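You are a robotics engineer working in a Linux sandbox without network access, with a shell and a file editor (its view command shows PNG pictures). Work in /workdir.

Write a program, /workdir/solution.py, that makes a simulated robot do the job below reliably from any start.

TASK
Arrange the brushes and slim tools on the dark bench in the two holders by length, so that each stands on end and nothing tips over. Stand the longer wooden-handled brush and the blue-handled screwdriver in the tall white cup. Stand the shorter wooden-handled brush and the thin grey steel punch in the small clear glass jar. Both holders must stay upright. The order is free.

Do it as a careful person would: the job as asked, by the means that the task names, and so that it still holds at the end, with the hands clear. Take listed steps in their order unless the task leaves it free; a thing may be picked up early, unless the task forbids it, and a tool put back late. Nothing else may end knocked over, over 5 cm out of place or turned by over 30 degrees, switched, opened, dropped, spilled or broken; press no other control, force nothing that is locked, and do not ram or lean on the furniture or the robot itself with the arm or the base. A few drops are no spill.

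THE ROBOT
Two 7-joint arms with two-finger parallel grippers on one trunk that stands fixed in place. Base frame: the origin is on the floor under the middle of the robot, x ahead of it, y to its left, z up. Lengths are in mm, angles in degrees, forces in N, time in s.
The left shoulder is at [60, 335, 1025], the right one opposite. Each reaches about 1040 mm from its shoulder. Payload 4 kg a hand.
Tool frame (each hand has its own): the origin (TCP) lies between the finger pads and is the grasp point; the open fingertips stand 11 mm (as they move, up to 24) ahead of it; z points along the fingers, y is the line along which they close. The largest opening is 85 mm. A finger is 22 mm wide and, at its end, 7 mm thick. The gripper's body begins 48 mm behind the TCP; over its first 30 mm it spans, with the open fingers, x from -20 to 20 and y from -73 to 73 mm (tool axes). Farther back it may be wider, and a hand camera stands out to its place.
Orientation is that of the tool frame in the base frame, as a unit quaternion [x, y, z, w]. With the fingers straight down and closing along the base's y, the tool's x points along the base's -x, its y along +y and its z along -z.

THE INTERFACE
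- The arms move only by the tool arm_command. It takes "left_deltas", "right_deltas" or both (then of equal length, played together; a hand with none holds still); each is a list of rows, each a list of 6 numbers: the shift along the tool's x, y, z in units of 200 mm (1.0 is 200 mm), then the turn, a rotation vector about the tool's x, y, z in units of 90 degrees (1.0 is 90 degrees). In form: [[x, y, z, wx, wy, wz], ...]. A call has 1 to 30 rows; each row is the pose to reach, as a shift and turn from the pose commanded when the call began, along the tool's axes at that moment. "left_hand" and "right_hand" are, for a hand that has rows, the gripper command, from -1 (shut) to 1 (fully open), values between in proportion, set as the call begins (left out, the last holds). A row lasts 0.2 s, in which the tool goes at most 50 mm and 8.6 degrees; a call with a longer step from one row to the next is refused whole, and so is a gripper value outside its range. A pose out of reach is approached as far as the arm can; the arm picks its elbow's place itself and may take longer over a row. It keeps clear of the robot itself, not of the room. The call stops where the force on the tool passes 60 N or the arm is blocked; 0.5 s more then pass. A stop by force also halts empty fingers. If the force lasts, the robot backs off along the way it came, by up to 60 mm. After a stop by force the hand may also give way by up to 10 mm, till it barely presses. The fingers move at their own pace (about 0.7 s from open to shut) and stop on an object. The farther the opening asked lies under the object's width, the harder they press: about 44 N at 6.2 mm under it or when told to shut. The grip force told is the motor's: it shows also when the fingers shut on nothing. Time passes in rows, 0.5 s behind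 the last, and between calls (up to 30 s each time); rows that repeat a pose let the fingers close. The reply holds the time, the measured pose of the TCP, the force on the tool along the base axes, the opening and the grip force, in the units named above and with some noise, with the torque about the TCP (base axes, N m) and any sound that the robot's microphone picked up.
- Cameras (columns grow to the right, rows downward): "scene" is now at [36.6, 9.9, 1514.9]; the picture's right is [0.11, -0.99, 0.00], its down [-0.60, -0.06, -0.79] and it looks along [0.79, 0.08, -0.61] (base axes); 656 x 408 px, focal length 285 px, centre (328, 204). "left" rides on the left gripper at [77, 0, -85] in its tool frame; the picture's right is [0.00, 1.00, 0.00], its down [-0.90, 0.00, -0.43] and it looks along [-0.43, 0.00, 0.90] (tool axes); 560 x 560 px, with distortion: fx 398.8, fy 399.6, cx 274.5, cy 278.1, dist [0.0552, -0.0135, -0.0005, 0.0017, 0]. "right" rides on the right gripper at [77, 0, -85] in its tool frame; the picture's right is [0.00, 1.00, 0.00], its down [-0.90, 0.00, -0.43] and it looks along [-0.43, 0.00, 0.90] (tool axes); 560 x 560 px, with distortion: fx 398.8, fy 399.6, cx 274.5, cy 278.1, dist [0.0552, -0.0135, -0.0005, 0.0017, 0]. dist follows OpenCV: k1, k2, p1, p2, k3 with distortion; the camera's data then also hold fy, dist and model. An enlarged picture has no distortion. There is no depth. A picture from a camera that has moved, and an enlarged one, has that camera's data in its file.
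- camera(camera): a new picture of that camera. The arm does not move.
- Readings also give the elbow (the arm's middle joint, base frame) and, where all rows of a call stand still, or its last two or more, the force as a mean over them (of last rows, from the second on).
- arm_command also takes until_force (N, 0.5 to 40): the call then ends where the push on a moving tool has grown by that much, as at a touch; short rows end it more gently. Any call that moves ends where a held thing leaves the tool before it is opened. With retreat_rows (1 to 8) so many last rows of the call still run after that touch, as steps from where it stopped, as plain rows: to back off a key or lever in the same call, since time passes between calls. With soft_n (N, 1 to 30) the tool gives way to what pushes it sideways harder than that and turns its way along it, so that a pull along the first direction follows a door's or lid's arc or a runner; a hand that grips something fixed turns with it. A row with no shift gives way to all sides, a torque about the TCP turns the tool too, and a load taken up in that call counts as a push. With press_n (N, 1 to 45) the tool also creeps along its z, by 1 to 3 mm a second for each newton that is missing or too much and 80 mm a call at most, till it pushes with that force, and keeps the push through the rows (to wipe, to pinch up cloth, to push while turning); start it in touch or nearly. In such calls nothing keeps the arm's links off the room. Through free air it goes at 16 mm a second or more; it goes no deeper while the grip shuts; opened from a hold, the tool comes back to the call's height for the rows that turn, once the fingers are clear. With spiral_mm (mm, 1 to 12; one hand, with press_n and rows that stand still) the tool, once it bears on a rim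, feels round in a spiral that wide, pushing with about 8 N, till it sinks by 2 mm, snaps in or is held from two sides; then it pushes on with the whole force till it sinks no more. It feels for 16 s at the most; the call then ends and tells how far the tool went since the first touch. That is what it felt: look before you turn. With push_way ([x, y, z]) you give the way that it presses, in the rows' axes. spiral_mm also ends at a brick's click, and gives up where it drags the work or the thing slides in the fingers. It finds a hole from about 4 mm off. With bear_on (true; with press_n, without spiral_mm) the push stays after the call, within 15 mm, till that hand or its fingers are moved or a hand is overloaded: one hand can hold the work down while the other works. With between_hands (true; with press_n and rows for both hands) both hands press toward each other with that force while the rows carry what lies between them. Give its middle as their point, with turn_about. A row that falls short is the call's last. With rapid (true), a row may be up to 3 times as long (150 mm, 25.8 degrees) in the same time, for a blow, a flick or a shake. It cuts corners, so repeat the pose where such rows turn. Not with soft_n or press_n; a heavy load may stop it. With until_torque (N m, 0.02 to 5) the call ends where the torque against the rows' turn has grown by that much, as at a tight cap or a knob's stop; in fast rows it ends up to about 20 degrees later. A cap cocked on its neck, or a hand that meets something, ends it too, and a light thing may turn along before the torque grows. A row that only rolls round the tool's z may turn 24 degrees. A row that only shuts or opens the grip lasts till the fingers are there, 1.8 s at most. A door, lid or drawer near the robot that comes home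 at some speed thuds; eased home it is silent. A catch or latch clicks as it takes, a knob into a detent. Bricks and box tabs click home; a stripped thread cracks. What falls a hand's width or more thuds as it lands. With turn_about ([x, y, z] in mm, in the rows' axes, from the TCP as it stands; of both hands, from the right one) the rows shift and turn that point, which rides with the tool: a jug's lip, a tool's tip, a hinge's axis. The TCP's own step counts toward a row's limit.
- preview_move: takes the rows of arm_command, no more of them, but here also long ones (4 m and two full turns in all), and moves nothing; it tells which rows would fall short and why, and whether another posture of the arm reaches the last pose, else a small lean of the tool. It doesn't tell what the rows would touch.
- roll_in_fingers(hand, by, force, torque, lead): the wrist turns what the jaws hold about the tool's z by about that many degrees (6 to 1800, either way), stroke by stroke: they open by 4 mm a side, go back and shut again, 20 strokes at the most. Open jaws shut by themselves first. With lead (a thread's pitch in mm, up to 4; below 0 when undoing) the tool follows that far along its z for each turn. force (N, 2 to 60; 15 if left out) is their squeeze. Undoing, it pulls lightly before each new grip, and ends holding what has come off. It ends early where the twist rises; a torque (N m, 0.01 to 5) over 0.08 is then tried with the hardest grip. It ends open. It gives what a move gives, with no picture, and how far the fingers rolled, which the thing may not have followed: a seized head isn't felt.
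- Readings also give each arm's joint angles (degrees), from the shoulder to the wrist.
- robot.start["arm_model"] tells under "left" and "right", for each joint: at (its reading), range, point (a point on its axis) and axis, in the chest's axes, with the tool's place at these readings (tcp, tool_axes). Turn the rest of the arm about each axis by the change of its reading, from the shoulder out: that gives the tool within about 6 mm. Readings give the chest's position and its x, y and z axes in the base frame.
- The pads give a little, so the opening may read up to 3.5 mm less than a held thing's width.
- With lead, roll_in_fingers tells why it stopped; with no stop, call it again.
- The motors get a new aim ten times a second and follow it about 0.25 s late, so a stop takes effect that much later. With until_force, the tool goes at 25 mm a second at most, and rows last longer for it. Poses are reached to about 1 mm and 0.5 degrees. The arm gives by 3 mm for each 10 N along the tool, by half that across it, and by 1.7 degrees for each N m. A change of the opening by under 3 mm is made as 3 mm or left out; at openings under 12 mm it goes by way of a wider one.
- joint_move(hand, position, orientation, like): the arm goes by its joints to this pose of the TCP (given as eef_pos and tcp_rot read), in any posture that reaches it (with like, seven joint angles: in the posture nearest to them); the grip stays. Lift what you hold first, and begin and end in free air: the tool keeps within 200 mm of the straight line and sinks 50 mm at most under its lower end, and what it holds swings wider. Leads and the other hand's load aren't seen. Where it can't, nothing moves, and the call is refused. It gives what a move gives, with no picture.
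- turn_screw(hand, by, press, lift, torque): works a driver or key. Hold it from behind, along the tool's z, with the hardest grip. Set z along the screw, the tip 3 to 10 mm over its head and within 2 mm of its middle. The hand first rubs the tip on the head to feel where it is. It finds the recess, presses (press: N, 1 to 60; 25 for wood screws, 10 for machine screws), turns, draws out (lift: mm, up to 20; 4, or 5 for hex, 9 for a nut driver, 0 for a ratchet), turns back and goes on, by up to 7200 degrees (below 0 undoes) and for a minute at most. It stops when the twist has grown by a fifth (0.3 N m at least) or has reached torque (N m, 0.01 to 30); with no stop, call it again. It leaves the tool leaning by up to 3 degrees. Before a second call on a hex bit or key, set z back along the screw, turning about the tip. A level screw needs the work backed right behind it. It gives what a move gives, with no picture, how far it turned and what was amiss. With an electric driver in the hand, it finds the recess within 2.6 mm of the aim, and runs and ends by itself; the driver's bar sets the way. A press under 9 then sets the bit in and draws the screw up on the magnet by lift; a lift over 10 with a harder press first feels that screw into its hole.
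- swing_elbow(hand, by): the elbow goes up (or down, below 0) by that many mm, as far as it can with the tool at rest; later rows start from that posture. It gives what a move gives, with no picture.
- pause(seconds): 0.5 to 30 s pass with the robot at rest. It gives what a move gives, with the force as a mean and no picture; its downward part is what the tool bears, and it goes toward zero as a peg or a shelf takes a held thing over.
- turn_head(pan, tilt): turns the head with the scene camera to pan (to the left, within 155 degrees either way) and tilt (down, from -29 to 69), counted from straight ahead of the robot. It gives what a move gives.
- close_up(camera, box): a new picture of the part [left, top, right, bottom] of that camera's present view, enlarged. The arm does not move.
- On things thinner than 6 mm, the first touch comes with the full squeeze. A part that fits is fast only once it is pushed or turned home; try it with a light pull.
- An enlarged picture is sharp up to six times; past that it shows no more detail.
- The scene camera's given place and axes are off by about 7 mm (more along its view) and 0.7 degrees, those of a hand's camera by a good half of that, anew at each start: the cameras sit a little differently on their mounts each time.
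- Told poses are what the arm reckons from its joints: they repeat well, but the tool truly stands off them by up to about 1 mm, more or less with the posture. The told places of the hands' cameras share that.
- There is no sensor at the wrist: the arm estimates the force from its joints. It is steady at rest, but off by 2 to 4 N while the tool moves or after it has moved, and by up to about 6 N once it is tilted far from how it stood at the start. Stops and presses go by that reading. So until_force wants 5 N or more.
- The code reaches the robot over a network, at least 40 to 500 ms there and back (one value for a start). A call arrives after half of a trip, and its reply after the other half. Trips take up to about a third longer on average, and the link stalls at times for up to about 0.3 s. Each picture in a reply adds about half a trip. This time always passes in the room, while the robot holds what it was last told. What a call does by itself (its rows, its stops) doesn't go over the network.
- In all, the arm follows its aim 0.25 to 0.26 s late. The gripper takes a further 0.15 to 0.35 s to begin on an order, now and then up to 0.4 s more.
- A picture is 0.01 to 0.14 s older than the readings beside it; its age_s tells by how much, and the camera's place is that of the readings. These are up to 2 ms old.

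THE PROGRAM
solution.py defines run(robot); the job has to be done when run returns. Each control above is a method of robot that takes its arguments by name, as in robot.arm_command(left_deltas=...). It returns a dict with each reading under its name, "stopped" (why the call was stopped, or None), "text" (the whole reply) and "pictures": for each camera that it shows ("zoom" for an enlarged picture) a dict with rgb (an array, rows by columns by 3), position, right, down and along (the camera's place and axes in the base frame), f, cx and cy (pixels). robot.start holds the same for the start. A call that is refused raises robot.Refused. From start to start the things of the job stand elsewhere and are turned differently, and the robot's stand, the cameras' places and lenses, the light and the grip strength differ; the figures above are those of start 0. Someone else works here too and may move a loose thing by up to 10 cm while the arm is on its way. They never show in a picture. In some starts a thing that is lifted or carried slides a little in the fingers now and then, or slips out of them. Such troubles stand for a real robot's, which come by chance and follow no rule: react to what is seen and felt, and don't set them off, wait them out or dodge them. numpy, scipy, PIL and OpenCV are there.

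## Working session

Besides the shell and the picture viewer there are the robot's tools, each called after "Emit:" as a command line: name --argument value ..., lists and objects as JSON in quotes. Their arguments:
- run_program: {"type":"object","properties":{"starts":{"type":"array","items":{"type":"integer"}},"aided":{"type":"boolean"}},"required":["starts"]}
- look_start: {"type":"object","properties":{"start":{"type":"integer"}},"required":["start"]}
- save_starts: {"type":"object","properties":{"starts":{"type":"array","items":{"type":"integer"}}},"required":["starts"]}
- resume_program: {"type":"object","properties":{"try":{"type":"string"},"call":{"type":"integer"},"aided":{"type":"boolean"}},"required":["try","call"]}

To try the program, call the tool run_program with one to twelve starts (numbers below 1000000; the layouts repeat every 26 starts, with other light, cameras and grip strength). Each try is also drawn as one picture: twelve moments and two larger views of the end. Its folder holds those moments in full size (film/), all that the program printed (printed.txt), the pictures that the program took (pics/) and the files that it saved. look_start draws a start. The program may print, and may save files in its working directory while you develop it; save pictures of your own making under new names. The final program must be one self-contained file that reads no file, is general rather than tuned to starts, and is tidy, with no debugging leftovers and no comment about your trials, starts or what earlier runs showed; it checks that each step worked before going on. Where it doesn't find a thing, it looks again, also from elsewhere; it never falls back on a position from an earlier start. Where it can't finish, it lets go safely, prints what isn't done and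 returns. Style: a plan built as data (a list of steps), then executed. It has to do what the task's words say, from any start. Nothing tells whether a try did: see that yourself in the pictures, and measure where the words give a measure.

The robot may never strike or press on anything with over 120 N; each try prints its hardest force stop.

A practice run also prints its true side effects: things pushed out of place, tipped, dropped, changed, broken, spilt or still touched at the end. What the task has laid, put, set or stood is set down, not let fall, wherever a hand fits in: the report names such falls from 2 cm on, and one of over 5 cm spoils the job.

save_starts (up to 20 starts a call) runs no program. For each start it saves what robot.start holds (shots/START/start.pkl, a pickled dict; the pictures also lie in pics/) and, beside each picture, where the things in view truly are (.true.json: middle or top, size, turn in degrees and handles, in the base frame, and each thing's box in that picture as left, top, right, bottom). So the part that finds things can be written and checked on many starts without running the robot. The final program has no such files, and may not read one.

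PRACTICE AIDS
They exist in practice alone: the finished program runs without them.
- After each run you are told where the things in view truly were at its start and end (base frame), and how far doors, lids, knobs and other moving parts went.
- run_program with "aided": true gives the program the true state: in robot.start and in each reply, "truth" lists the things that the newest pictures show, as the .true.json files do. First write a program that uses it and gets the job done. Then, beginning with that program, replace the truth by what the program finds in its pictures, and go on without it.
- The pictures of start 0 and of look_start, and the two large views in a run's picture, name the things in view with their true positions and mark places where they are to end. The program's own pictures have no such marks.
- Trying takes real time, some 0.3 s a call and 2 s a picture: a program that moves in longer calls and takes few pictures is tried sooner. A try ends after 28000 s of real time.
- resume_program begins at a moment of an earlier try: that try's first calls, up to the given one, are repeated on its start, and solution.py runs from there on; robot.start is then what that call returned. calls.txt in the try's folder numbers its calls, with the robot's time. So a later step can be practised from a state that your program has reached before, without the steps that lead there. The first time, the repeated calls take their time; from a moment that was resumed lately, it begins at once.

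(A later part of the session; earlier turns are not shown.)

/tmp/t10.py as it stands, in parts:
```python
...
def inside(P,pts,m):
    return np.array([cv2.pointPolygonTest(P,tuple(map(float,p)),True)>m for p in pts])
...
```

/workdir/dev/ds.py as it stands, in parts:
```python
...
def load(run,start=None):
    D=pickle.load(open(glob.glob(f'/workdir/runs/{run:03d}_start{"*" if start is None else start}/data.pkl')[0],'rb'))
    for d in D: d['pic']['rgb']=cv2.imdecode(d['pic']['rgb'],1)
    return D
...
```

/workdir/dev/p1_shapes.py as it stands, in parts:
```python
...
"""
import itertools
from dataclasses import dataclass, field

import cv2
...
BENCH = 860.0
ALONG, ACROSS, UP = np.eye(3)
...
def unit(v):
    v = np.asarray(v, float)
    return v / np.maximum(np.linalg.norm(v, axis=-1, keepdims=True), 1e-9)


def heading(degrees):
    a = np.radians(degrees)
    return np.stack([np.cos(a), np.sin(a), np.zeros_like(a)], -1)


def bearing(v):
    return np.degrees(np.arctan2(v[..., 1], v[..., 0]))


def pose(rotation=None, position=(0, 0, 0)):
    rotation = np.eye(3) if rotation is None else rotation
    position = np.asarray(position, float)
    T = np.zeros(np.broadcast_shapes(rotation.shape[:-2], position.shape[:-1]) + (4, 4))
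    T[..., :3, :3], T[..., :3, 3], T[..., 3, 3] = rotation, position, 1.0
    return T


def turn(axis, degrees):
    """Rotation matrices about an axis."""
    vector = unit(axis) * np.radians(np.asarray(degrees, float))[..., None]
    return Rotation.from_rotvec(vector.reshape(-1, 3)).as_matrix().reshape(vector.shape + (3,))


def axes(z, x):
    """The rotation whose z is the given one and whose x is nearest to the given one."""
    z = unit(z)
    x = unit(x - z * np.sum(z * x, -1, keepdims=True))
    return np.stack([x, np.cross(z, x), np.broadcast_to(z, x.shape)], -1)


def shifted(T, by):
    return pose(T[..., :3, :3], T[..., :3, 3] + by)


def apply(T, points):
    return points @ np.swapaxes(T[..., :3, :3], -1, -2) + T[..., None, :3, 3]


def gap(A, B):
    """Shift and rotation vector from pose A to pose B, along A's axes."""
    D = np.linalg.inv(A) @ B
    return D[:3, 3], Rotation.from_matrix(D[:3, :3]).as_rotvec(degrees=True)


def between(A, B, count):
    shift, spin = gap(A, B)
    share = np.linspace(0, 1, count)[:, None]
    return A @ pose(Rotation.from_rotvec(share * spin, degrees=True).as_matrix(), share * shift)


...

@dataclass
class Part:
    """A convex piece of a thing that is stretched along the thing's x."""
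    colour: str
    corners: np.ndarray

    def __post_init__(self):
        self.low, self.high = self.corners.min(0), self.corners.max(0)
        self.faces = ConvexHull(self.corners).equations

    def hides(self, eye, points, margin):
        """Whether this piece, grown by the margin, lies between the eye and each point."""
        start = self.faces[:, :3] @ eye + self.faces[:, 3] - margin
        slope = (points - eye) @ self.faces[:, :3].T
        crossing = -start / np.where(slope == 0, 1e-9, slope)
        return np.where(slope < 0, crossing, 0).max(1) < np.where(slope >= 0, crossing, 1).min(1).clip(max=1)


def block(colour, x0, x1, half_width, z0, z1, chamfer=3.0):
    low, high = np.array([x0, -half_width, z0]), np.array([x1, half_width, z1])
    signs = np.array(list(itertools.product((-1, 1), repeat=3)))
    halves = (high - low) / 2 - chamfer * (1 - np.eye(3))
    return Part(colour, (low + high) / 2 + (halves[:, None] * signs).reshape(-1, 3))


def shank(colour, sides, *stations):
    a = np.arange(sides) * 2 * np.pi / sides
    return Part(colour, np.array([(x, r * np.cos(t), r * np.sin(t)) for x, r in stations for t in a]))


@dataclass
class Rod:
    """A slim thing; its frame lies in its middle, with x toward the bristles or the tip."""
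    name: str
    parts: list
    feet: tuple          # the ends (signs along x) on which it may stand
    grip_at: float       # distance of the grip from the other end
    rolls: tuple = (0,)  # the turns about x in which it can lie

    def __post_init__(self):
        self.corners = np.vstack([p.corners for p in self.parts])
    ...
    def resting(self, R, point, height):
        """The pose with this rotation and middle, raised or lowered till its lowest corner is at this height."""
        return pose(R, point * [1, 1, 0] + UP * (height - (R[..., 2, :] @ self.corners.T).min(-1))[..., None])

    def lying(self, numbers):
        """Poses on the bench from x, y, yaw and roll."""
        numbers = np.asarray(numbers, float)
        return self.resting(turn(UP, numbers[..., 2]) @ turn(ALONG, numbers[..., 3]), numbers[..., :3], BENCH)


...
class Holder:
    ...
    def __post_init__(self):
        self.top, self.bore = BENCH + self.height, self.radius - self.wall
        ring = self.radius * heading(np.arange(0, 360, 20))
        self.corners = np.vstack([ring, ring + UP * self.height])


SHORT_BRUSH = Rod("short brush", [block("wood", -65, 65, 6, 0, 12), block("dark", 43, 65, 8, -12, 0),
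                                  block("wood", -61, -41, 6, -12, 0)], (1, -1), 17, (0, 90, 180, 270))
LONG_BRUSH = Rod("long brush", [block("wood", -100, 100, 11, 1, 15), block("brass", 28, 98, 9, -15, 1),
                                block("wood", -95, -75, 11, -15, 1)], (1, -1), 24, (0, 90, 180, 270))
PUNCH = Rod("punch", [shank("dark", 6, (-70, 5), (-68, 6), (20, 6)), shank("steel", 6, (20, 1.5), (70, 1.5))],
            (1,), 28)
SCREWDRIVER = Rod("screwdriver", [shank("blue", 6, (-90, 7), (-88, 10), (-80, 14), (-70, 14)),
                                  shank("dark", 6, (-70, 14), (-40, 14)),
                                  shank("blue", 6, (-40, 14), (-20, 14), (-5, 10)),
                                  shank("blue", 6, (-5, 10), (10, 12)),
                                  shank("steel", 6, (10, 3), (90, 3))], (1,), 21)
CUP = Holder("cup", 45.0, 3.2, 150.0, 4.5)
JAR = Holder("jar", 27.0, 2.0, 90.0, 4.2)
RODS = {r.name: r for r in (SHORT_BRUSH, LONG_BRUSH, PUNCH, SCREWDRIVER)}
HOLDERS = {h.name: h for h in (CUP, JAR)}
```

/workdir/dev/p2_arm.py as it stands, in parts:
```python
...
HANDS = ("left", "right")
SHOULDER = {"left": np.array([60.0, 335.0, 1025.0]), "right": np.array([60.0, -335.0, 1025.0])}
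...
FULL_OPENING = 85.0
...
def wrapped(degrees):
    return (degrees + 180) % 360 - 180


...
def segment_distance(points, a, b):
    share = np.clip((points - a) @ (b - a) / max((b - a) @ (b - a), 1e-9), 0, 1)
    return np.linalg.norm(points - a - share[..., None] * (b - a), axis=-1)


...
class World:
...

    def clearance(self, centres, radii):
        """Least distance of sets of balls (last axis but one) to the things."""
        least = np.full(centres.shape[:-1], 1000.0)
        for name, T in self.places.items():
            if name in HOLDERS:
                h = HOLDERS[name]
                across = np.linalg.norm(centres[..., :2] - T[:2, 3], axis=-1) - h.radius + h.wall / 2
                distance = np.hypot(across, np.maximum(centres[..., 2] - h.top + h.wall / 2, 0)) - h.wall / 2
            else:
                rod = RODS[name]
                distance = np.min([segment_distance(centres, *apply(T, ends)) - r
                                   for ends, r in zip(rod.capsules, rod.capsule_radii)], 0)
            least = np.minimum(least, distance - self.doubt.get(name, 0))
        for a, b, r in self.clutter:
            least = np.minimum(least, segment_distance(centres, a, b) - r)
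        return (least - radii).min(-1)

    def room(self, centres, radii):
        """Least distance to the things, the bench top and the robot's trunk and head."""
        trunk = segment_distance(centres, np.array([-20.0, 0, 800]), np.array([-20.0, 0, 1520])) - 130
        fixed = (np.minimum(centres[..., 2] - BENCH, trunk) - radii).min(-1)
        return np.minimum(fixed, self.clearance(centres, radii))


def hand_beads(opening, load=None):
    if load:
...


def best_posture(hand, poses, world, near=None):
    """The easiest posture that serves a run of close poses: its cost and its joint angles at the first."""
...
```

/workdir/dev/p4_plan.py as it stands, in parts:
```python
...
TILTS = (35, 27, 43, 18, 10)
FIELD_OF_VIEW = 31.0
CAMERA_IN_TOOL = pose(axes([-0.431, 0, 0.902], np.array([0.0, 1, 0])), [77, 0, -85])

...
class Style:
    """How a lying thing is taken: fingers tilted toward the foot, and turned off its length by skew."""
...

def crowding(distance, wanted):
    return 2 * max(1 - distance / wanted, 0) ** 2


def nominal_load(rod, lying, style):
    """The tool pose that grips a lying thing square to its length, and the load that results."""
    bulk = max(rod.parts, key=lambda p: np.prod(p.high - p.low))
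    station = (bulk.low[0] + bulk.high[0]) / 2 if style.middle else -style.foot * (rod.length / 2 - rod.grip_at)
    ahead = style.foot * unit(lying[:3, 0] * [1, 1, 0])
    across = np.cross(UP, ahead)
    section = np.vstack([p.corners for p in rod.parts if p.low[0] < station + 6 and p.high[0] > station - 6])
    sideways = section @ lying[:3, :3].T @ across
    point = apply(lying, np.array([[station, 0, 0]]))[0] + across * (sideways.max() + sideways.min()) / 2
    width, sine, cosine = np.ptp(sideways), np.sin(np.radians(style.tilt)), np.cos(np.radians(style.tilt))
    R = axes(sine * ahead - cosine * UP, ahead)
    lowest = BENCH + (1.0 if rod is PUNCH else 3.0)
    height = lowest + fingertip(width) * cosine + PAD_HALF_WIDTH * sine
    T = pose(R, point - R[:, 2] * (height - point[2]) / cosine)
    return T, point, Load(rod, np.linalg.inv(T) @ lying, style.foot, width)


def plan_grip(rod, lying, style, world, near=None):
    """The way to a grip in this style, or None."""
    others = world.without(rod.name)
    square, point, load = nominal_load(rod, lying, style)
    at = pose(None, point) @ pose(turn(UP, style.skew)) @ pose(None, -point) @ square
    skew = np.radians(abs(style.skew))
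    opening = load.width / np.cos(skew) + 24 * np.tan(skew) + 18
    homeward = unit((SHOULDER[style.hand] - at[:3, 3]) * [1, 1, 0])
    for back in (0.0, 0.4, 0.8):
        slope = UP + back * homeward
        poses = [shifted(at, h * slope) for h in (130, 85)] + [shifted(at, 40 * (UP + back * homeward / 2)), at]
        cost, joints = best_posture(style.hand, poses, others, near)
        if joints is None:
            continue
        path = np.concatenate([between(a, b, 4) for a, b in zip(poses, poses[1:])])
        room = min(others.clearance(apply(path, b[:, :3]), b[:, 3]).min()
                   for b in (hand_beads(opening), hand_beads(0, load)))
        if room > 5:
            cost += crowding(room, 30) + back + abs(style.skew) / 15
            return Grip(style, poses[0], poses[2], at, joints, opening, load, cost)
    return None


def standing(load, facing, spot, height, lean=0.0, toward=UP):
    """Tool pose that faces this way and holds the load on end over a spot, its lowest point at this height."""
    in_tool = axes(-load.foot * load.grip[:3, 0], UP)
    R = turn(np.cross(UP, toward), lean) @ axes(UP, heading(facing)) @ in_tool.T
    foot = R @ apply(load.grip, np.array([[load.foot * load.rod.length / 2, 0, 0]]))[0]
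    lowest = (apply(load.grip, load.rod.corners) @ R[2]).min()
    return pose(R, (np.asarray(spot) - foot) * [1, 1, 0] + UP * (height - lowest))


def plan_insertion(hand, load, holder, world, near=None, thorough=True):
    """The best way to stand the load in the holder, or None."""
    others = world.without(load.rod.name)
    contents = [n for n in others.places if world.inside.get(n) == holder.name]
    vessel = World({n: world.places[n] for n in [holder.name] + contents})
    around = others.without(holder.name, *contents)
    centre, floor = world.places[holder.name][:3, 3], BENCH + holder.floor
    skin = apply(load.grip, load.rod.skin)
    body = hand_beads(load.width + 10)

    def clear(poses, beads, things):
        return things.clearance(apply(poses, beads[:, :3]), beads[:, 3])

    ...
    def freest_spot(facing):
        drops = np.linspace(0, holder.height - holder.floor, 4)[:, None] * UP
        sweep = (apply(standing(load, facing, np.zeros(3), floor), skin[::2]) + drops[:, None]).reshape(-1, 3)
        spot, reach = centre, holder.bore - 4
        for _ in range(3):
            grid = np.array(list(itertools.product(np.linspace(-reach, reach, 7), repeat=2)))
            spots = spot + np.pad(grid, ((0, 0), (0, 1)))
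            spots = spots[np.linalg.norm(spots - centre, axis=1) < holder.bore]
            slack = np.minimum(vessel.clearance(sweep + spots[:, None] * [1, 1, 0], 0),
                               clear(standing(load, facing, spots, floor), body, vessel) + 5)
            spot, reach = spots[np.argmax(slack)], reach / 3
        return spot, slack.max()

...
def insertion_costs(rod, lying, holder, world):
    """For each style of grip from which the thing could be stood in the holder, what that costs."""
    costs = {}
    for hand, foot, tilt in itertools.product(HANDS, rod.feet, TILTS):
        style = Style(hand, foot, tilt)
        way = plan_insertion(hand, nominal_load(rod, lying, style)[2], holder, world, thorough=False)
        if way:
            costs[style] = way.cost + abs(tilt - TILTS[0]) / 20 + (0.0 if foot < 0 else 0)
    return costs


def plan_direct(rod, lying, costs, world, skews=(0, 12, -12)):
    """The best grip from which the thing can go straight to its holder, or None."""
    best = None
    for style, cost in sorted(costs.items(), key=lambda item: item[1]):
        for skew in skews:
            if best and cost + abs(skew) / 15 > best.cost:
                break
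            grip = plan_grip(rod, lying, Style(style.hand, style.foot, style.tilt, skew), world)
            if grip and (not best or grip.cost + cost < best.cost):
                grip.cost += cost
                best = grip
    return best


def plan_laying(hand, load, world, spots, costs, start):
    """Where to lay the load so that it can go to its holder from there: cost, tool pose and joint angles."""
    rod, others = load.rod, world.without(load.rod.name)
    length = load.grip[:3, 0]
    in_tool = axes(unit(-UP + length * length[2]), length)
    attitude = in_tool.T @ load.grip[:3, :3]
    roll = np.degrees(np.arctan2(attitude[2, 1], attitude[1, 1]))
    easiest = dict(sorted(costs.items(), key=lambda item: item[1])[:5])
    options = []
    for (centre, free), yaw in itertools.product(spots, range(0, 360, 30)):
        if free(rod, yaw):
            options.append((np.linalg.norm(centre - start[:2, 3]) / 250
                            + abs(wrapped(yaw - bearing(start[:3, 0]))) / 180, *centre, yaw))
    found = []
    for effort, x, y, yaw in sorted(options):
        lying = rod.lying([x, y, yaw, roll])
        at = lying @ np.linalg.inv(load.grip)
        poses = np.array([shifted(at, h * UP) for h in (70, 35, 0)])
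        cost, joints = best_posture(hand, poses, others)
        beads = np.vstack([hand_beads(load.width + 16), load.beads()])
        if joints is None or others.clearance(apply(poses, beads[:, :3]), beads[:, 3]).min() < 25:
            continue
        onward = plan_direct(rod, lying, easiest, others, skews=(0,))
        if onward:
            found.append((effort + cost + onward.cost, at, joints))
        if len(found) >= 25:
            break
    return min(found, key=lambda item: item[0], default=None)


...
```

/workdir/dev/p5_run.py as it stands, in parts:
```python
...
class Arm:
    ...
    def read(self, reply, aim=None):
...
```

```bash
cd /workdir && cp -r dev dev_old && python3 - <<'E'
import re
def sub(s,a,b,n=1):
    assert a in s, a
    return s.replace(a,b) if n is None else s.replace(a,b,n)
# ---------- p1
s=open('dev/p1_shapes.py').read()
s=sub(s,"import itertools\nfrom dataclasses import dataclass, field","import itertools\nfrom collections import Counter\nfrom dataclasses import dataclass, field, replace")
s=sub(s,'''def between(A, B, count):''','''def apart(A, B):
    """How much two poses differ, in mm; a degree counts as 2 mm."""
    shift, spin = gap(A, B)
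    return max(np.linalg.norm(shift), 2 * np.linalg.norm(spin))


def lifted(points, height=0.0):
    """Points (x, y) with a height."""
    return np.concatenate([points, np.full_like(points[..., :1], height)], -1)


def between(A, B, count):''')
s=sub(s,'''    def lying(self, numbers):''','''    def section(self, station):
        """Corners of the pieces that pads at this place along x would meet."""
        return np.vstack([p.corners for p in self.parts if p.low[0] < station + 6 and p.high[0] > station - 6])

    def lying(self, numbers):''')
s=sub(s,'''        ring = self.radius * heading(np.arange(0, 360, 20))
        self.corners = np.vstack([ring, ring + UP * self.height])
''','''        base = self.radius * heading(np.arange(0, 360, 20))
        self.rim = base + UP * self.height
        self.corners = np.vstack([base, self.rim])
''')
s=sub(s,"RODS = {r.name: r for r in (SHORT_BRUSH, LONG_BRUSH, PUNCH, SCREWDRIVER)}","RODS = {r.name: r for r in (LONG_BRUSH, SHORT_BRUSH, SCREWDRIVER, PUNCH)}")
s+='''TASKS = ((SHORT_BRUSH, JAR), (PUNCH, JAR), (LONG_BRUSH, CUP), (SCREWDRIVER, CUP))
'''
open('dev/p1_shapes.py','w').write(s)
# ---------- p2
s=open('dev/p2_arm.py').read()
a=s.index("@dataclass\nclass Load:"); b=s.index("    def clearance(self")
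s=s[:a]+'''@dataclass
class Load:
    """What a hand holds: the thing, its pose in the tool frame, the end to go down and where along x it is gripped."""
    rod: Rod
    grip: np.ndarray
    foot: int
    station: float

    def __post_init__(self):
        self.width = np.ptp(self.rod.section(self.station) @ self.grip[1, :3])

    def beads(self):
        return np.column_stack([apply(self.grip, self.rod.beads[:, :3]), self.rod.beads[:, 3]])

    def foot_point(self):
        return apply(self.grip, self.foot * self.rod.length / 2 * ALONG[None])[0]

    def twin(self):
        """What the fingers may hold instead: a brush the other way round, a six-sided tool by its flats."""
        if len(self.rod.feet) == 1:
            return replace(self, grip=self.grip @ pose(turn(ALONG, 30)))
        half_turn = pose(turn(np.cross(ALONG, self.grip[1, :3]), 180))
        return Load(self.rod, self.grip @ half_turn, -self.foot, -self.station)


SHARP, VAGUE = 2.0, 25.0  # how far a place may be off: as a hand's camera has seen it, and otherwise


@dataclass
class World:
    """Where things are believed to be."""
    places: dict = field(default_factory=dict)   # name: pose (a holder's frame is the middle of its base)
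    doubt: dict = field(default_factory=dict)    # name: how far the place may be off
    inside: dict = field(default_factory=dict)   # name of a rod: name of the holder it stands in
    bench: object = None

    def contents(self, name):
        return [rod for rod, holder in self.inside.items() if holder == name and rod in self.places]

    def put(self, name, T, doubt):
        """Note a thing's place on the bench; what stands in it goes along."""
        for rod in self.contents(name):
            self.places[rod] = shifted(self.places[rod], T[:3, 3] - self.places[name][:3, 3])
        self.places[name], self.doubt[name] = T, doubt
        self.inside.pop(name, None)

    def let_go(self, load, tool, doubt):
        """Note where a load ends when it leaves the fingers: in a holder under its foot, or else on the bench."""
        name, T, foot = load.rod.name, tool @ load.grip, apply(tool, load.foot_point()[None])[0]
        for holder in HOLDERS.values():
            if holder.name in self.places and np.linalg.norm((foot - self.places[holder.name][:3, 3])[:2]) < holder.bore:
                self.put(name, load.rod.resting(T[:3, :3], T[:3, 3], BENCH + holder.floor), doubt)
                self.inside[name] = holder.name
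                return
        self.put(name, load.rod.lying([*T[:2, 3], bearing(T[:3, 0]), 0]), doubt)

    def without(self, *names):
        return replace(self, places={n: T for n, T in self.places.items() if n not in names})

'''+s[b:]
s=sub(s,'''        for a, b, r in self.clutter:
            least = np.minimum(least, segment_distance(centres, a, b) - r)
''','')
s=sub(s,'''        """Least distance to the things, the bench top and the robot's trunk and head."""
        trunk = segment_distance(centres, np.array([-20.0, 0, 800]), np.array([-20.0, 0, 1520])) - 130
        fixed = (np.minimum(centres[..., 2] - BENCH, trunk) - radii).min(-1)
        return np.minimum(fixed, self.clearance(centres, radii))
''','''        """Least distance to the things, the bench top, the wall behind it and the robot's trunk and head."""
        trunk = segment_distance(centres, np.array([-20.0, 0, 800]), np.array([-20.0, 0, 1520])) - 130
        fixed = np.minimum(centres[..., 2] - BENCH, trunk)
        if self.bench:
            fixed = np.minimum(fixed, self.bench.to_wall(centres))
        return np.minimum((fixed - radii).min(-1), self.clearance(centres, radii))
''')
open('dev/p2_arm.py','w').write(s)
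# ---------- p4
s=open('dev/p4_plan.py').read()
s=sub(s,'''    section = np.vstack([p.corners for p in rod.parts if p.low[0] < station + 6 and p.high[0] > station - 6])
    sideways = section @ lying[:3, :3].T @ across
''','''    sideways = rod.section(station) @ lying[:3, :3].T @ across
''')
s=sub(s,"Load(rod, np.linalg.inv(T) @ lying, style.foot, width)","Load(rod, np.linalg.inv(T) @ lying, style.foot, station)")
s=sub(s,'''        room = min(others.clearance(apply(path, b[:, :3]), b[:, 3]).min()
                   for b in (hand_beads(opening), hand_beads(0, load)))
''','''        room = min(others.clearance(apply(some, b[:, :3]), b[:, 3]).min() for some, b in
                   ((path, hand_beads(opening)), (path, hand_beads(0, load)), (path[:1], hand_beads(FULL_OPENING))))
''')
s=sub(s,"    foot = R @ apply(load.grip, np.array([[load.foot * load.rod.length / 2, 0, 0]]))[0]\n","    foot = R @ load.foot_point()\n")
s=sub(s,"    contents = [n for n in others.places if world.inside.get(n) == holder.name]\n","    contents = others.contents(holder.name)\n")
s=sub(s,'''            grid = np.array(list(itertools.product(np.linspace(-reach, reach, 7), repeat=2)))
            spots = spot + np.pad(grid, ((0, 0), (0, 1)))
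''','''            spots = spot + lifted(np.array(list(itertools.product(np.linspace(-reach, reach, 7), repeat=2))))
''')
s=sub(s,"way.cost + abs(tilt - TILTS[0]) / 20 + (0.0 if foot < 0 else 0)","way.cost + abs(tilt - TILTS[0]) / (12 if rod is PUNCH else 20)")
s=sub(s,"plan_grip(rod, lying, Style(style.hand, style.foot, style.tilt, skew), world)","plan_grip(rod, lying, replace(style, skew=skew), world)")
a=s.index("def plan_laying(")
s=s[:a]+'''def plan_laying(hand, load, world, costs, start):
    """The best way to lay the load down near a pose, if possible so that it can go to its holder from there."""
    rod, others = load.rod, world.without(load.rod.name)
    length = load.grip[:3, 0]
    attitude = axes(unit(-UP + length * length[2]), length).T @ load.grip[:3, :3]
    roll = np.degrees(np.arctan2(attitude[2, 1], attitude[1, 1]))
    easiest = dict(sorted(costs.items(), key=lambda item: item[1])[:5])
    beads = np.vstack([hand_beads(load.width + 16), load.beads()])
    options = np.array([(*spot, yaw, roll) for spot in world.bench.spots(50, 60) for yaw in range(0, 360, 30)])
    options = options[world.bench.is_bare(apply(rod.lying(options), rod.stations)).all(1)]
    efforts = (np.linalg.norm(options[:, :2] - start[:2, 3], axis=1) / 250
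               + np.abs(wrapped(options[:, 2] - bearing(start[:3, 0]))) / 180)
    found = []
    for i in np.argsort(efforts)[:700]:
        lying = rod.lying(options[i])
        at = lying @ np.linalg.inv(load.grip)
        poses = np.array([shifted(at, h * UP) for h in (70, 35, 0)])
        cost, joints = best_posture(hand, poses, others)
        if joints is None or others.clearance(apply(poses, beads[:, :3]), beads[:, 3]).min() < 25:
            continue
        onward = plan_direct(rod, lying, easiest, others, skews=(0,))
        found.append(Laying(poses[0], at, joints, efforts[i] + cost + (onward.cost if onward else 50), bool(onward)))
        if sum(laying.useful for laying in found) >= 20:
            break
    return min(found, key=lambda laying: laying.cost, default=None)


def plan_relay(rod, lying, costs, world, failures):
    """A grip in the middle by which the thing can be laid where a direct grip is possible, or None."""
    styles = [Style(*values, True) for values in
              itertools.product(HANDS, (1, -1), (0, 15, 30, 43), (0, 15, -15, 30, -30, 45, -45))]
    grips = filter(None, (plan_grip(rod, lying, style, world) for style in styles))
    for grip in sorted(grips, key=lambda g: g.cost + failures[rod.name, g.style])[:6]:
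        laying = plan_laying(grip.style.hand, grip.load, world, costs, lying)
        if laying and laying.useful:
            return grip
    return None


FROM_ABOVE = list(itertools.product((88, 72, 58, 45), (230, 290, 380)))  # elevations and distances of the camera
PAST_A_LOAD = list(itertools.product((50, 38, 62), (240, 300, 380)))
FROM_AFAR = list(itertools.product((88, 70, 55, 42), (450, 550)))


def plan_looks(hand, target, size, world, near, load, stances):
    """Costs, tool poses and joint angles from which the hand's camera sees a ball of this size."""
    radial = bearing(target - SHOULDER[hand])
    beads = hand_beads(FULL_OPENING, load)
    in_the_way = World({n: T for n, T in world.places.items() if np.linalg.norm((T[:3, 3] - target)[:2]) > size})
    for (elevation, distance), swing, aside, spin in itertools.product(
            stances, (0, 25, -25, 55, -55), (-19, 19) if load else (0,), (1, -1)):
        ray = np.cos(np.radians(elevation)) * heading(radial + swing) - np.sin(np.radians(elevation)) * UP
        R = axes(ray, spin * heading(radial + swing - 90)) @ turn(ACROSS, aside) @ turn(ALONG, -8)
        T = pose(R, target - distance * ray) @ np.linalg.inv(CAMERA_IN_TOOL)
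        cost, joints = best_posture(hand, [T], world, near)
        if joints is None or world.room(apply(T, beads[:, :3]), beads[:, 3]) < 30:
            continue
        sight = target - np.linspace(size + 20, distance, 12)[:, None] * ray
        cost += 2 * crowding(in_the_way.clearance(sight, 0), size + 10)
        cost += abs(stances[0][0] - elevation) / 40 + (distance - stances[0][1]) / 150
        if load:
            cost += min(crowding(world.bench.inset((T @ load.grip)[:3, 3]), 100), 2)
        yield cost, T, joints
'''
s=sub(s,"FIELD_OF_VIEW = 31.0\n","")
s=sub(s,'''def crowding(''','''@dataclass
class Laying:
    high: np.ndarray
    at: np.ndarray
    joints: np.ndarray
    cost: float
    useful: bool


def crowding(''')
open('dev/p4_plan.py','w').write(s)
E
cat dev/p3_vision.py | sed -n 1,95p
```

```text
# ---------------------------------------------------------------- matching shapes to pictures

OPPONENTS = np.array([[1 / 3, 1, 0], [1 / 3, -1, 1], [1 / 3, 0, -1]], np.float32)  # brightness, red, yellow
TINTS = {"wood": lambda light, warmth: 0.6 * light + 3.0 * warmth,
         "blue": lambda light, warmth: -1.2 * warmth,
         "dark": lambda light, warmth: -2.2 * light - 2.8 * np.abs(warmth)}


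class View:
    """A picture with its camera, and maps of its edges and colours."""

    def __init__(self, picture, shift=0.0):
        self.origin = np.asarray(picture["position"]) + shift
        self.axes = np.array([picture[name] for name in ("right", "down", "along")])
        self.focal = np.array([picture["f"], picture.get("fy", picture["f"])])
        self.centre = np.array([picture["cx"], picture["cy"]]) - 0.5
        self.dist = picture.get("dist", np.zeros(5))
        self.colours = cv2.GaussianBlur(np.log(picture["rgb"].astype(np.float32) + 10) @ OPPONENTS, (0, 0), 1.0)
        self.open = np.ones(self.colours.shape[:2], np.float32)
        dy, dx = np.gradient(self.colours, axis=(0, 1))
        grain = np.median(dx ** 2 + dy ** 2, axis=(0, 1)) + 1e-6
        xx, yy, xy = ((a * b / grain).sum(-1) for a, b in ((dx, dx), (dy, dy), (dx, dy)))
        self.edges = np.dstack([yy - xx, -2 * xy]) / (cv2.dilate(xx + yy, np.ones((5, 5))) + 20)[..., None]
        self.blurred = {}

    def project(self, points):
        p = ((points - self.origin) @ self.axes.T).astype(np.float32)
        x, y = (np.clip(p[..., i] / np.maximum(p[..., 2], 1), -2, 2) for i in (0, 1))
        if self.dist.any():
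            k1, k2, p1, p2, _ = self.dist.tolist()
            r2 = np.minimum(x * x + y * y, 1.5)
            scale = 1 + r2 * (k1 + k2 * r2) + 2 * p1 * y + 2 * p2 * x
            x, y = x * scale + p2 * r2, y * scale + p1 * r2
        return np.stack([x, y], -1) * self.focal.astype(np.float32) + self.centre.astype(np.float32)

    def on_plane(self, pixels, height):
        rays = np.column_stack([(pixels - self.centre) / self.focal, np.ones(len(pixels))]) @ self.axes
        return self.origin + rays * (height - self.origin[2]) / np.minimum(rays[:, 2:], -0.05)

    def scale(self, point):
        """Pixels for each mm at a point."""
        return self.focal[0] / max((point - self.origin) @ self.axes[2], 50)

    def covered(self, points, margin=1):
        """A map that is 1 within the hull of these points."""
        mask = np.zeros_like(self.open)
        if np.any((points - self.origin) @ self.axes[2] > 10):
            hull = cv2.convexHull(self.project(points).round().astype(np.int32))
            cv2.polylines(cv2.fillConvexPoly(mask, hull, 1), [hull], True, 1, 2 * margin)
        return mask

    def hide(self, mask):
        self.open, self.blurred = self.open * (mask < 0.5), {}

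    def sample(self, image, pixels):
        flat = pixels.reshape(-1, 2)
        padded = np.pad(flat, ((0, -len(flat) % 1024), (0, 0))).reshape(-1, 1024, 2)
        values = cv2.remap(image, padded, None, cv2.INTER_LINEAR).reshape((-1,) + image.shape[2:])
        return values[:len(flat)].reshape(pixels.shape[:-1] + image.shape[2:])

    def sees(self, points):
        return self.sample(self.open, self.project(points)) > 0.5

    def tint(self, rod, near):
        """From 0 to 1: where stripes of a thing's width, at the distance of this point, stand out in its colour."""
        width = rod.width * self.scale(near)
        stripes = TINTS[rod.colour](self.colours[..., 0], self.colours[..., 1] + self.colours[..., 2])
        for operation, size in ((cv2.MORPH_TOPHAT, 1.7 * width + 4), (cv2.MORPH_CLOSE, 0.8 * width * (rod is PUNCH))):
            stripes = cv2.morphologyEx(stripes, operation, np.ones((int(size) | 1,) * 2))
        return cv2.GaussianBlur(np.clip(1.4 * stripes - 0.4, 0, 1), (0, 0), width / 9) * self.open

    def plain(self, points, reach):
        """A map that is 0 within reach of all that is brighter or more colourful than the bench at these points."""
        reach *= self.scale(points.mean(0))
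        excess = self.colours - np.median(self.sample(self.colours, self.project(points)), 0)
        plain = (excess[..., 0] < 0.5) & (np.linalg.norm(excess[..., 1:], axis=-1) < 0.35)
        return cv2.erode(plain.astype(np.float32), np.ones((2 * int(reach) + 1,) * 2))

    def match(self, blur, points, directions, weights=1.0, least=0.55):
        """From 0 to 1: how well the picture's edges follow outlines, given as points with their directions."""
        if blur not in self.blurred:
            maps = np.dstack([self.edges * self.open[..., None], self.open])
            self.blurred[blur] = cv2.GaussianBlur(maps, (0, 0), blur) if blur else maps
        pixels = self.project(points)
        x, y = np.moveaxis(unit(self.project(points + directions) - pixels), -1, 0)
        a, b, seen = np.moveaxis(self.sample(self.blurred[blur], pixels), -1, 0)
        weights = np.broadcast_to(weights, seen.shape)
        along = np.sum(weights * (a * (x * x - y * y) + b * 2 * x * y), -1)
        return along / np.maximum(np.sum(weights * seen, -1), least * weights.sum(-1))


def climb(score, start, spread, blurs, count=96):
    """Improve parameters by sampling ever closer round the best ones, on ever sharper edges."""
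```

```bash
cd /workdir && ls -la . dev && wc -l dev/*.py && cat dev/build.sh dev/mk.sh && cat dev/p1_shapes.py
```

```text
.:
total 84
drwxr-xr-x  9 agent agent  4096 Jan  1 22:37 .
drwxr-xr-x 22 root  root   4096 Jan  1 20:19 ..
drwxr-xr-x  2 agent agent  4096 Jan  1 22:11 dev
drwxr-xr-x  2 agent agent  4096 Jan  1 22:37 dev_old
drwxr-xr-x  2 agent agent  4096 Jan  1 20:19 pics
drwxr-xr-x 16 agent agent  4096 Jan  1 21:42 runs
drwxr-xr-x 15 agent agent  4096 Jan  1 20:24 shots
-rw-r--r--  1 agent agent 44404 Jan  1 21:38 solution.py
drwxr-xr-x  3 agent agent  4096 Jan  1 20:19 start0
drwxr-xr-x  2 agent agent  4096 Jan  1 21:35 v

dev:
total 112
drwxr-xr-x 2 agent agent  4096 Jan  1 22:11 .
drwxr-xr-x 9 agent agent  4096 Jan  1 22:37 ..
-rw-r--r-- 1 agent agent  4910 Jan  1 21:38 aided_eyes.py
-rw-r--r-- 1 agent agent  2027 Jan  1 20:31 base.py
-rw-r--r-- 1 agent agent   120 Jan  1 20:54 build.sh
-rw-r--r-- 1 agent agent   630 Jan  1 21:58 ds.py
-rw-r--r-- 1 agent agent    80 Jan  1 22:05 mk.sh
-rw-r--r-- 1 agent agent  8493 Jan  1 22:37 p1_shapes.py
-rw-r--r-- 1 agent agent 11966 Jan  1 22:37 p2_arm.py
-rw-r--r-- 1 agent agent 16906 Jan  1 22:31 p3_vision.py
-rw-r--r-- 1 agent agent 12498 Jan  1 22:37 p4_plan.py
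-rw-r--r-- 1 agent agent 10408 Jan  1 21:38 p5_run.py
-rw-r--r-- 1 agent agent  2203 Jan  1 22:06 t_plan.py
-rw-r--r-- 1 agent agent  1084 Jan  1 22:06 tv.py
   71 dev/aided_eyes.py
   40 dev/base.py
   10 dev/ds.py
  203 dev/p1_shapes.py
  252 dev/p2_arm.py
  306 dev/p3_vision.py
  262 dev/p4_plan.py
  230 dev/p5_run.py
   32 dev/t_plan.py
   21 dev/tv.py
 1427 total
cd /workdir/dev
case $1 in
aided) cat p1_shapes.py p2_arm.py p4_plan.py aided_eyes.py p5_run.py > ../solution.py;;
esac
cd /workdir/dev; cat p1_shapes.py p2_arm.py p4_plan.py p3_vision.py > /tmp/m.py
"""Stand two brushes, a screwdriver and a punch on end in a cup and a jar.

Each thing is gripped near one end with the fingers tilted toward its other end (its foot), turned
upright, lowered into its holder until it touches the floor, leant against the rim and let go.
Lengths are in mm, angles in degrees, poses are 4 x 4 matrices in the base frame.
"""
import itertools
from collections import Counter
from dataclasses import dataclass, field, replace

import cv2
import numpy as np
from scipy.spatial import ConvexHull
from scipy.spatial.transform import Rotation

BENCH = 860.0
ALONG, ACROSS, UP = np.eye(3)


class Trouble(Exception):
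    """A step did not work."""


# ---------------------------------------------------------------- poses

def unit(v):
    v = np.asarray(v, float)
    return v / np.maximum(np.linalg.norm(v, axis=-1, keepdims=True), 1e-9)


def heading(degrees):
    a = np.radians(degrees)
    return np.stack([np.cos(a), np.sin(a), np.zeros_like(a)], -1)


def bearing(v):
    return np.degrees(np.arctan2(v[..., 1], v[..., 0]))


def pose(rotation=None, position=(0, 0, 0)):
    rotation = np.eye(3) if rotation is None else rotation
    position = np.asarray(position, float)
    T = np.zeros(np.broadcast_shapes(rotation.shape[:-2], position.shape[:-1]) + (4, 4))
    T[..., :3, :3], T[..., :3, 3], T[..., 3, 3] = rotation, position, 1.0
    return T


def turn(axis, degrees):
    """Rotation matrices about an axis."""
    vector = unit(axis) * np.radians(np.asarray(degrees, float))[..., None]
    return Rotation.from_rotvec(vector.reshape(-1, 3)).as_matrix().reshape(vector.shape + (3,))


def axes(z, x):
    """The rotation whose z is the given one and whose x is nearest to the given one."""
    z = unit(z)
    x = unit(x - z * np.sum(z * x, -1, keepdims=True))
    return np.stack([x, np.cross(z, x), np.broadcast_to(z, x.shape)], -1)


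def shifted(T, by):
    return pose(T[..., :3, :3], T[..., :3, 3] + by)


def apply(T, points):
    return points @ np.swapaxes(T[..., :3, :3], -1, -2) + T[..., None, :3, 3]


def gap(A, B):
    """Shift and rotation vector from pose A to pose B, along A's axes."""
    D = np.linalg.inv(A) @ B
    return D[:3, 3], Rotation.from_matrix(D[:3, :3]).as_rotvec(degrees=True)


def apart(A, B):
    """How much two poses differ, in mm; a degree counts as 2 mm."""
    shift, spin = gap(A, B)
    return max(np.linalg.norm(shift), 2 * np.linalg.norm(spin))


def lifted(points, height=0.0):
    """Points (x, y) with a height."""
    return np.concatenate([points, np.full_like(points[..., :1], height)], -1)


def between(A, B, count):
    shift, spin = gap(A, B)
    share = np.linspace(0, 1, count)[:, None]
    return A @ pose(Rotation.from_rotvec(share * spin, degrees=True).as_matrix(), share * shift)


# ---------------------------------------------------------------- the things

@dataclass
class Part:
    """A convex piece of a thing that is stretched along the thing's x."""
    colour: str
    corners: np.ndarray

    def __post_init__(self):
        self.low, self.high = self.corners.min(0), self.corners.max(0)
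        self.faces = ConvexHull(self.corners).equations

    def hides(self, eye, points, margin):
        """Whether this piece, grown by the margin, lies between the eye and each point."""
        start = self.faces[:, :3] @ eye + self.faces[:, 3] - margin
        slope = (points - eye) @ self.faces[:, :3].T
        crossing = -start / np.where(slope == 0, 1e-9, slope)
        return np.where(slope < 0, crossing, 0).max(1) < np.where(slope >= 0, crossing, 1).min(1).clip(max=1)


def block(colour, x0, x1, half_width, z0, z1, chamfer=3.0):
    low, high = np.array([x0, -half_width, z0]), np.array([x1, half_width, z1])
    signs = np.array(list(itertools.product((-1, 1), repeat=3)))
    halves = (high - low) / 2 - chamfer * (1 - np.eye(3))
    return Part(colour, (low + high) / 2 + (halves[:, None] * signs).reshape(-1, 3))


def shank(colour, sides, *stations):
    a = np.arange(sides) * 2 * np.pi / sides
    return Part(colour, np.array([(x, r * np.cos(t), r * np.sin(t)) for x, r in stations for t in a]))


@dataclass
class Rod:
    """A slim thing; its frame lies in its middle, with x toward the bristles or the tip."""
    name: str
    parts: list
    feet: tuple          # the ends (signs along x) on which it may stand
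    grip_at: float       # distance of the grip from the other end
    rolls: tuple = (0,)  # the turns about x in which it can lie

    def __post_init__(self):
        self.corners = np.vstack([p.corners for p in self.parts])
        self.length = np.ptp(self.corners[:, 0])
        skin, capsules = [self.corners], []
        for p in self.parts:
            middle, half = (p.low + p.high) / 2, (p.high - p.low) / 2
            rim = p.corners[np.abs(p.corners[:, 0] - middle[0]) < half[0] + 1e-6]
            ring = cv2.convexHull(rim[:, 1:].astype(np.float32))[:, 0]
            for x in np.arange(p.low[0] + 4, p.high[0] - 3, 6.0):
                skin.append(np.column_stack([np.full(len(ring), x), ring]))
            radius = half[2] + 0.7
            along, across = max(half[0] - radius / 2, 0), max(half[1] - half[2], 0)
            for y in {-across, across}:
                capsules.append((middle + [-along, y, 0], middle + [along, y, 0], radius))
        self.skin = np.vstack(skin)
        self.capsules = np.array([c[:2] for c in capsules])
        self.capsule_radii = np.array([c[2] for c in capsules])
        beads = [(a + (b - a) * s, r) for a, b, r in capsules
                 for s in np.linspace(0, 1, 2 + int(np.linalg.norm(b - a) / 12))]
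        self.beads = np.array([[*centre, r] for centre, r in beads])
        body, xs = self.parts[0], np.arange(-self.length / 2 - 15, self.length / 2 + 16, 7.0)
        self.colour, self.width = body.colour, np.ptp(self.corners[:, 1:], axis=0).max()
        self.stations = np.outer(xs, [1, 0, 0]) + [0, 0, (body.low[2] + body.high[2]) / 2]
        painted = np.any([(p.low[0] < xs) & (xs < p.high[0]) for p in self.parts if p.colour == self.colour], 0)
        self.paint = np.where(painted, 1 / painted.sum(), -0.6 / (~painted).sum())

    def resting(self, R, point, height):
        """The pose with this rotation and middle, raised or lowered till its lowest corner is at this height."""
        return pose(R, point * [1, 1, 0] + UP * (height - (R[..., 2, :] @ self.corners.T).min(-1))[..., None])

    def section(self, station):
        """Corners of the pieces that pads at this place along x would meet."""
        return np.vstack([p.corners for p in self.parts if p.low[0] < station + 6 and p.high[0] > station - 6])

    def lying(self, numbers):
        """Poses on the bench from x, y, yaw and roll."""
        numbers = np.asarray(numbers, float)
        return self.resting(turn(UP, numbers[..., 2]) @ turn(ALONG, numbers[..., 3]), numbers[..., :3], BENCH)


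@dataclass
class Holder:
    name: str
    radius: float
    wall: float
    height: float
    floor: float

    def __post_init__(self):
        self.top, self.bore = BENCH + self.height, self.radius - self.wall
        base = self.radius * heading(np.arange(0, 360, 20))
        self.rim = base + UP * self.height
        self.corners = np.vstack([base, self.rim])


SHORT_BRUSH = Rod("short brush", [block("wood", -65, 65, 6, 0, 12), block("dark", 43, 65, 8, -12, 0),
                                  block("wood", -61, -41, 6, -12, 0)], (1, -1), 17, (0, 90, 180, 270))
LONG_BRUSH = Rod("long brush", [block("wood", -100, 100, 11, 1, 15), block("brass", 28, 98, 9, -15, 1),
                                block("wood", -95, -75, 11, -15, 1)], (1, -1), 24, (0, 90, 180, 270))
PUNCH = Rod("punch", [shank("dark", 6, (-70, 5), (-68, 6), (20, 6)), shank("steel", 6, (20, 1.5), (70, 1.5))],
            (1,), 28)
SCREWDRIVER = Rod("screwdriver", [shank("blue", 6, (-90, 7), (-88, 10), (-80, 14), (-70, 14)),
                                  shank("dark", 6, (-70, 14), (-40, 14)),
                                  shank("blue", 6, (-40, 14), (-20, 14), (-5, 10)),
                                  shank("blue", 6, (-5, 10), (10, 12)),
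                                  shank("steel", 6, (10, 3), (90, 3))], (1,), 21)
CUP = Holder("cup", 45.0, 3.2, 150.0, 4.5)
JAR = Holder("jar", 27.0, 2.0, 90.0, 4.2)
RODS = {r.name: r for r in (LONG_BRUSH, SHORT_BRUSH, SCREWDRIVER, PUNCH)}
HOLDERS = {h.name: h for h in (CUP, JAR)}
TASKS = ((SHORT_BRUSH, JAR), (PUNCH, JAR), (LONG_BRUSH, CUP), (SCREWDRIVER, CUP))
```

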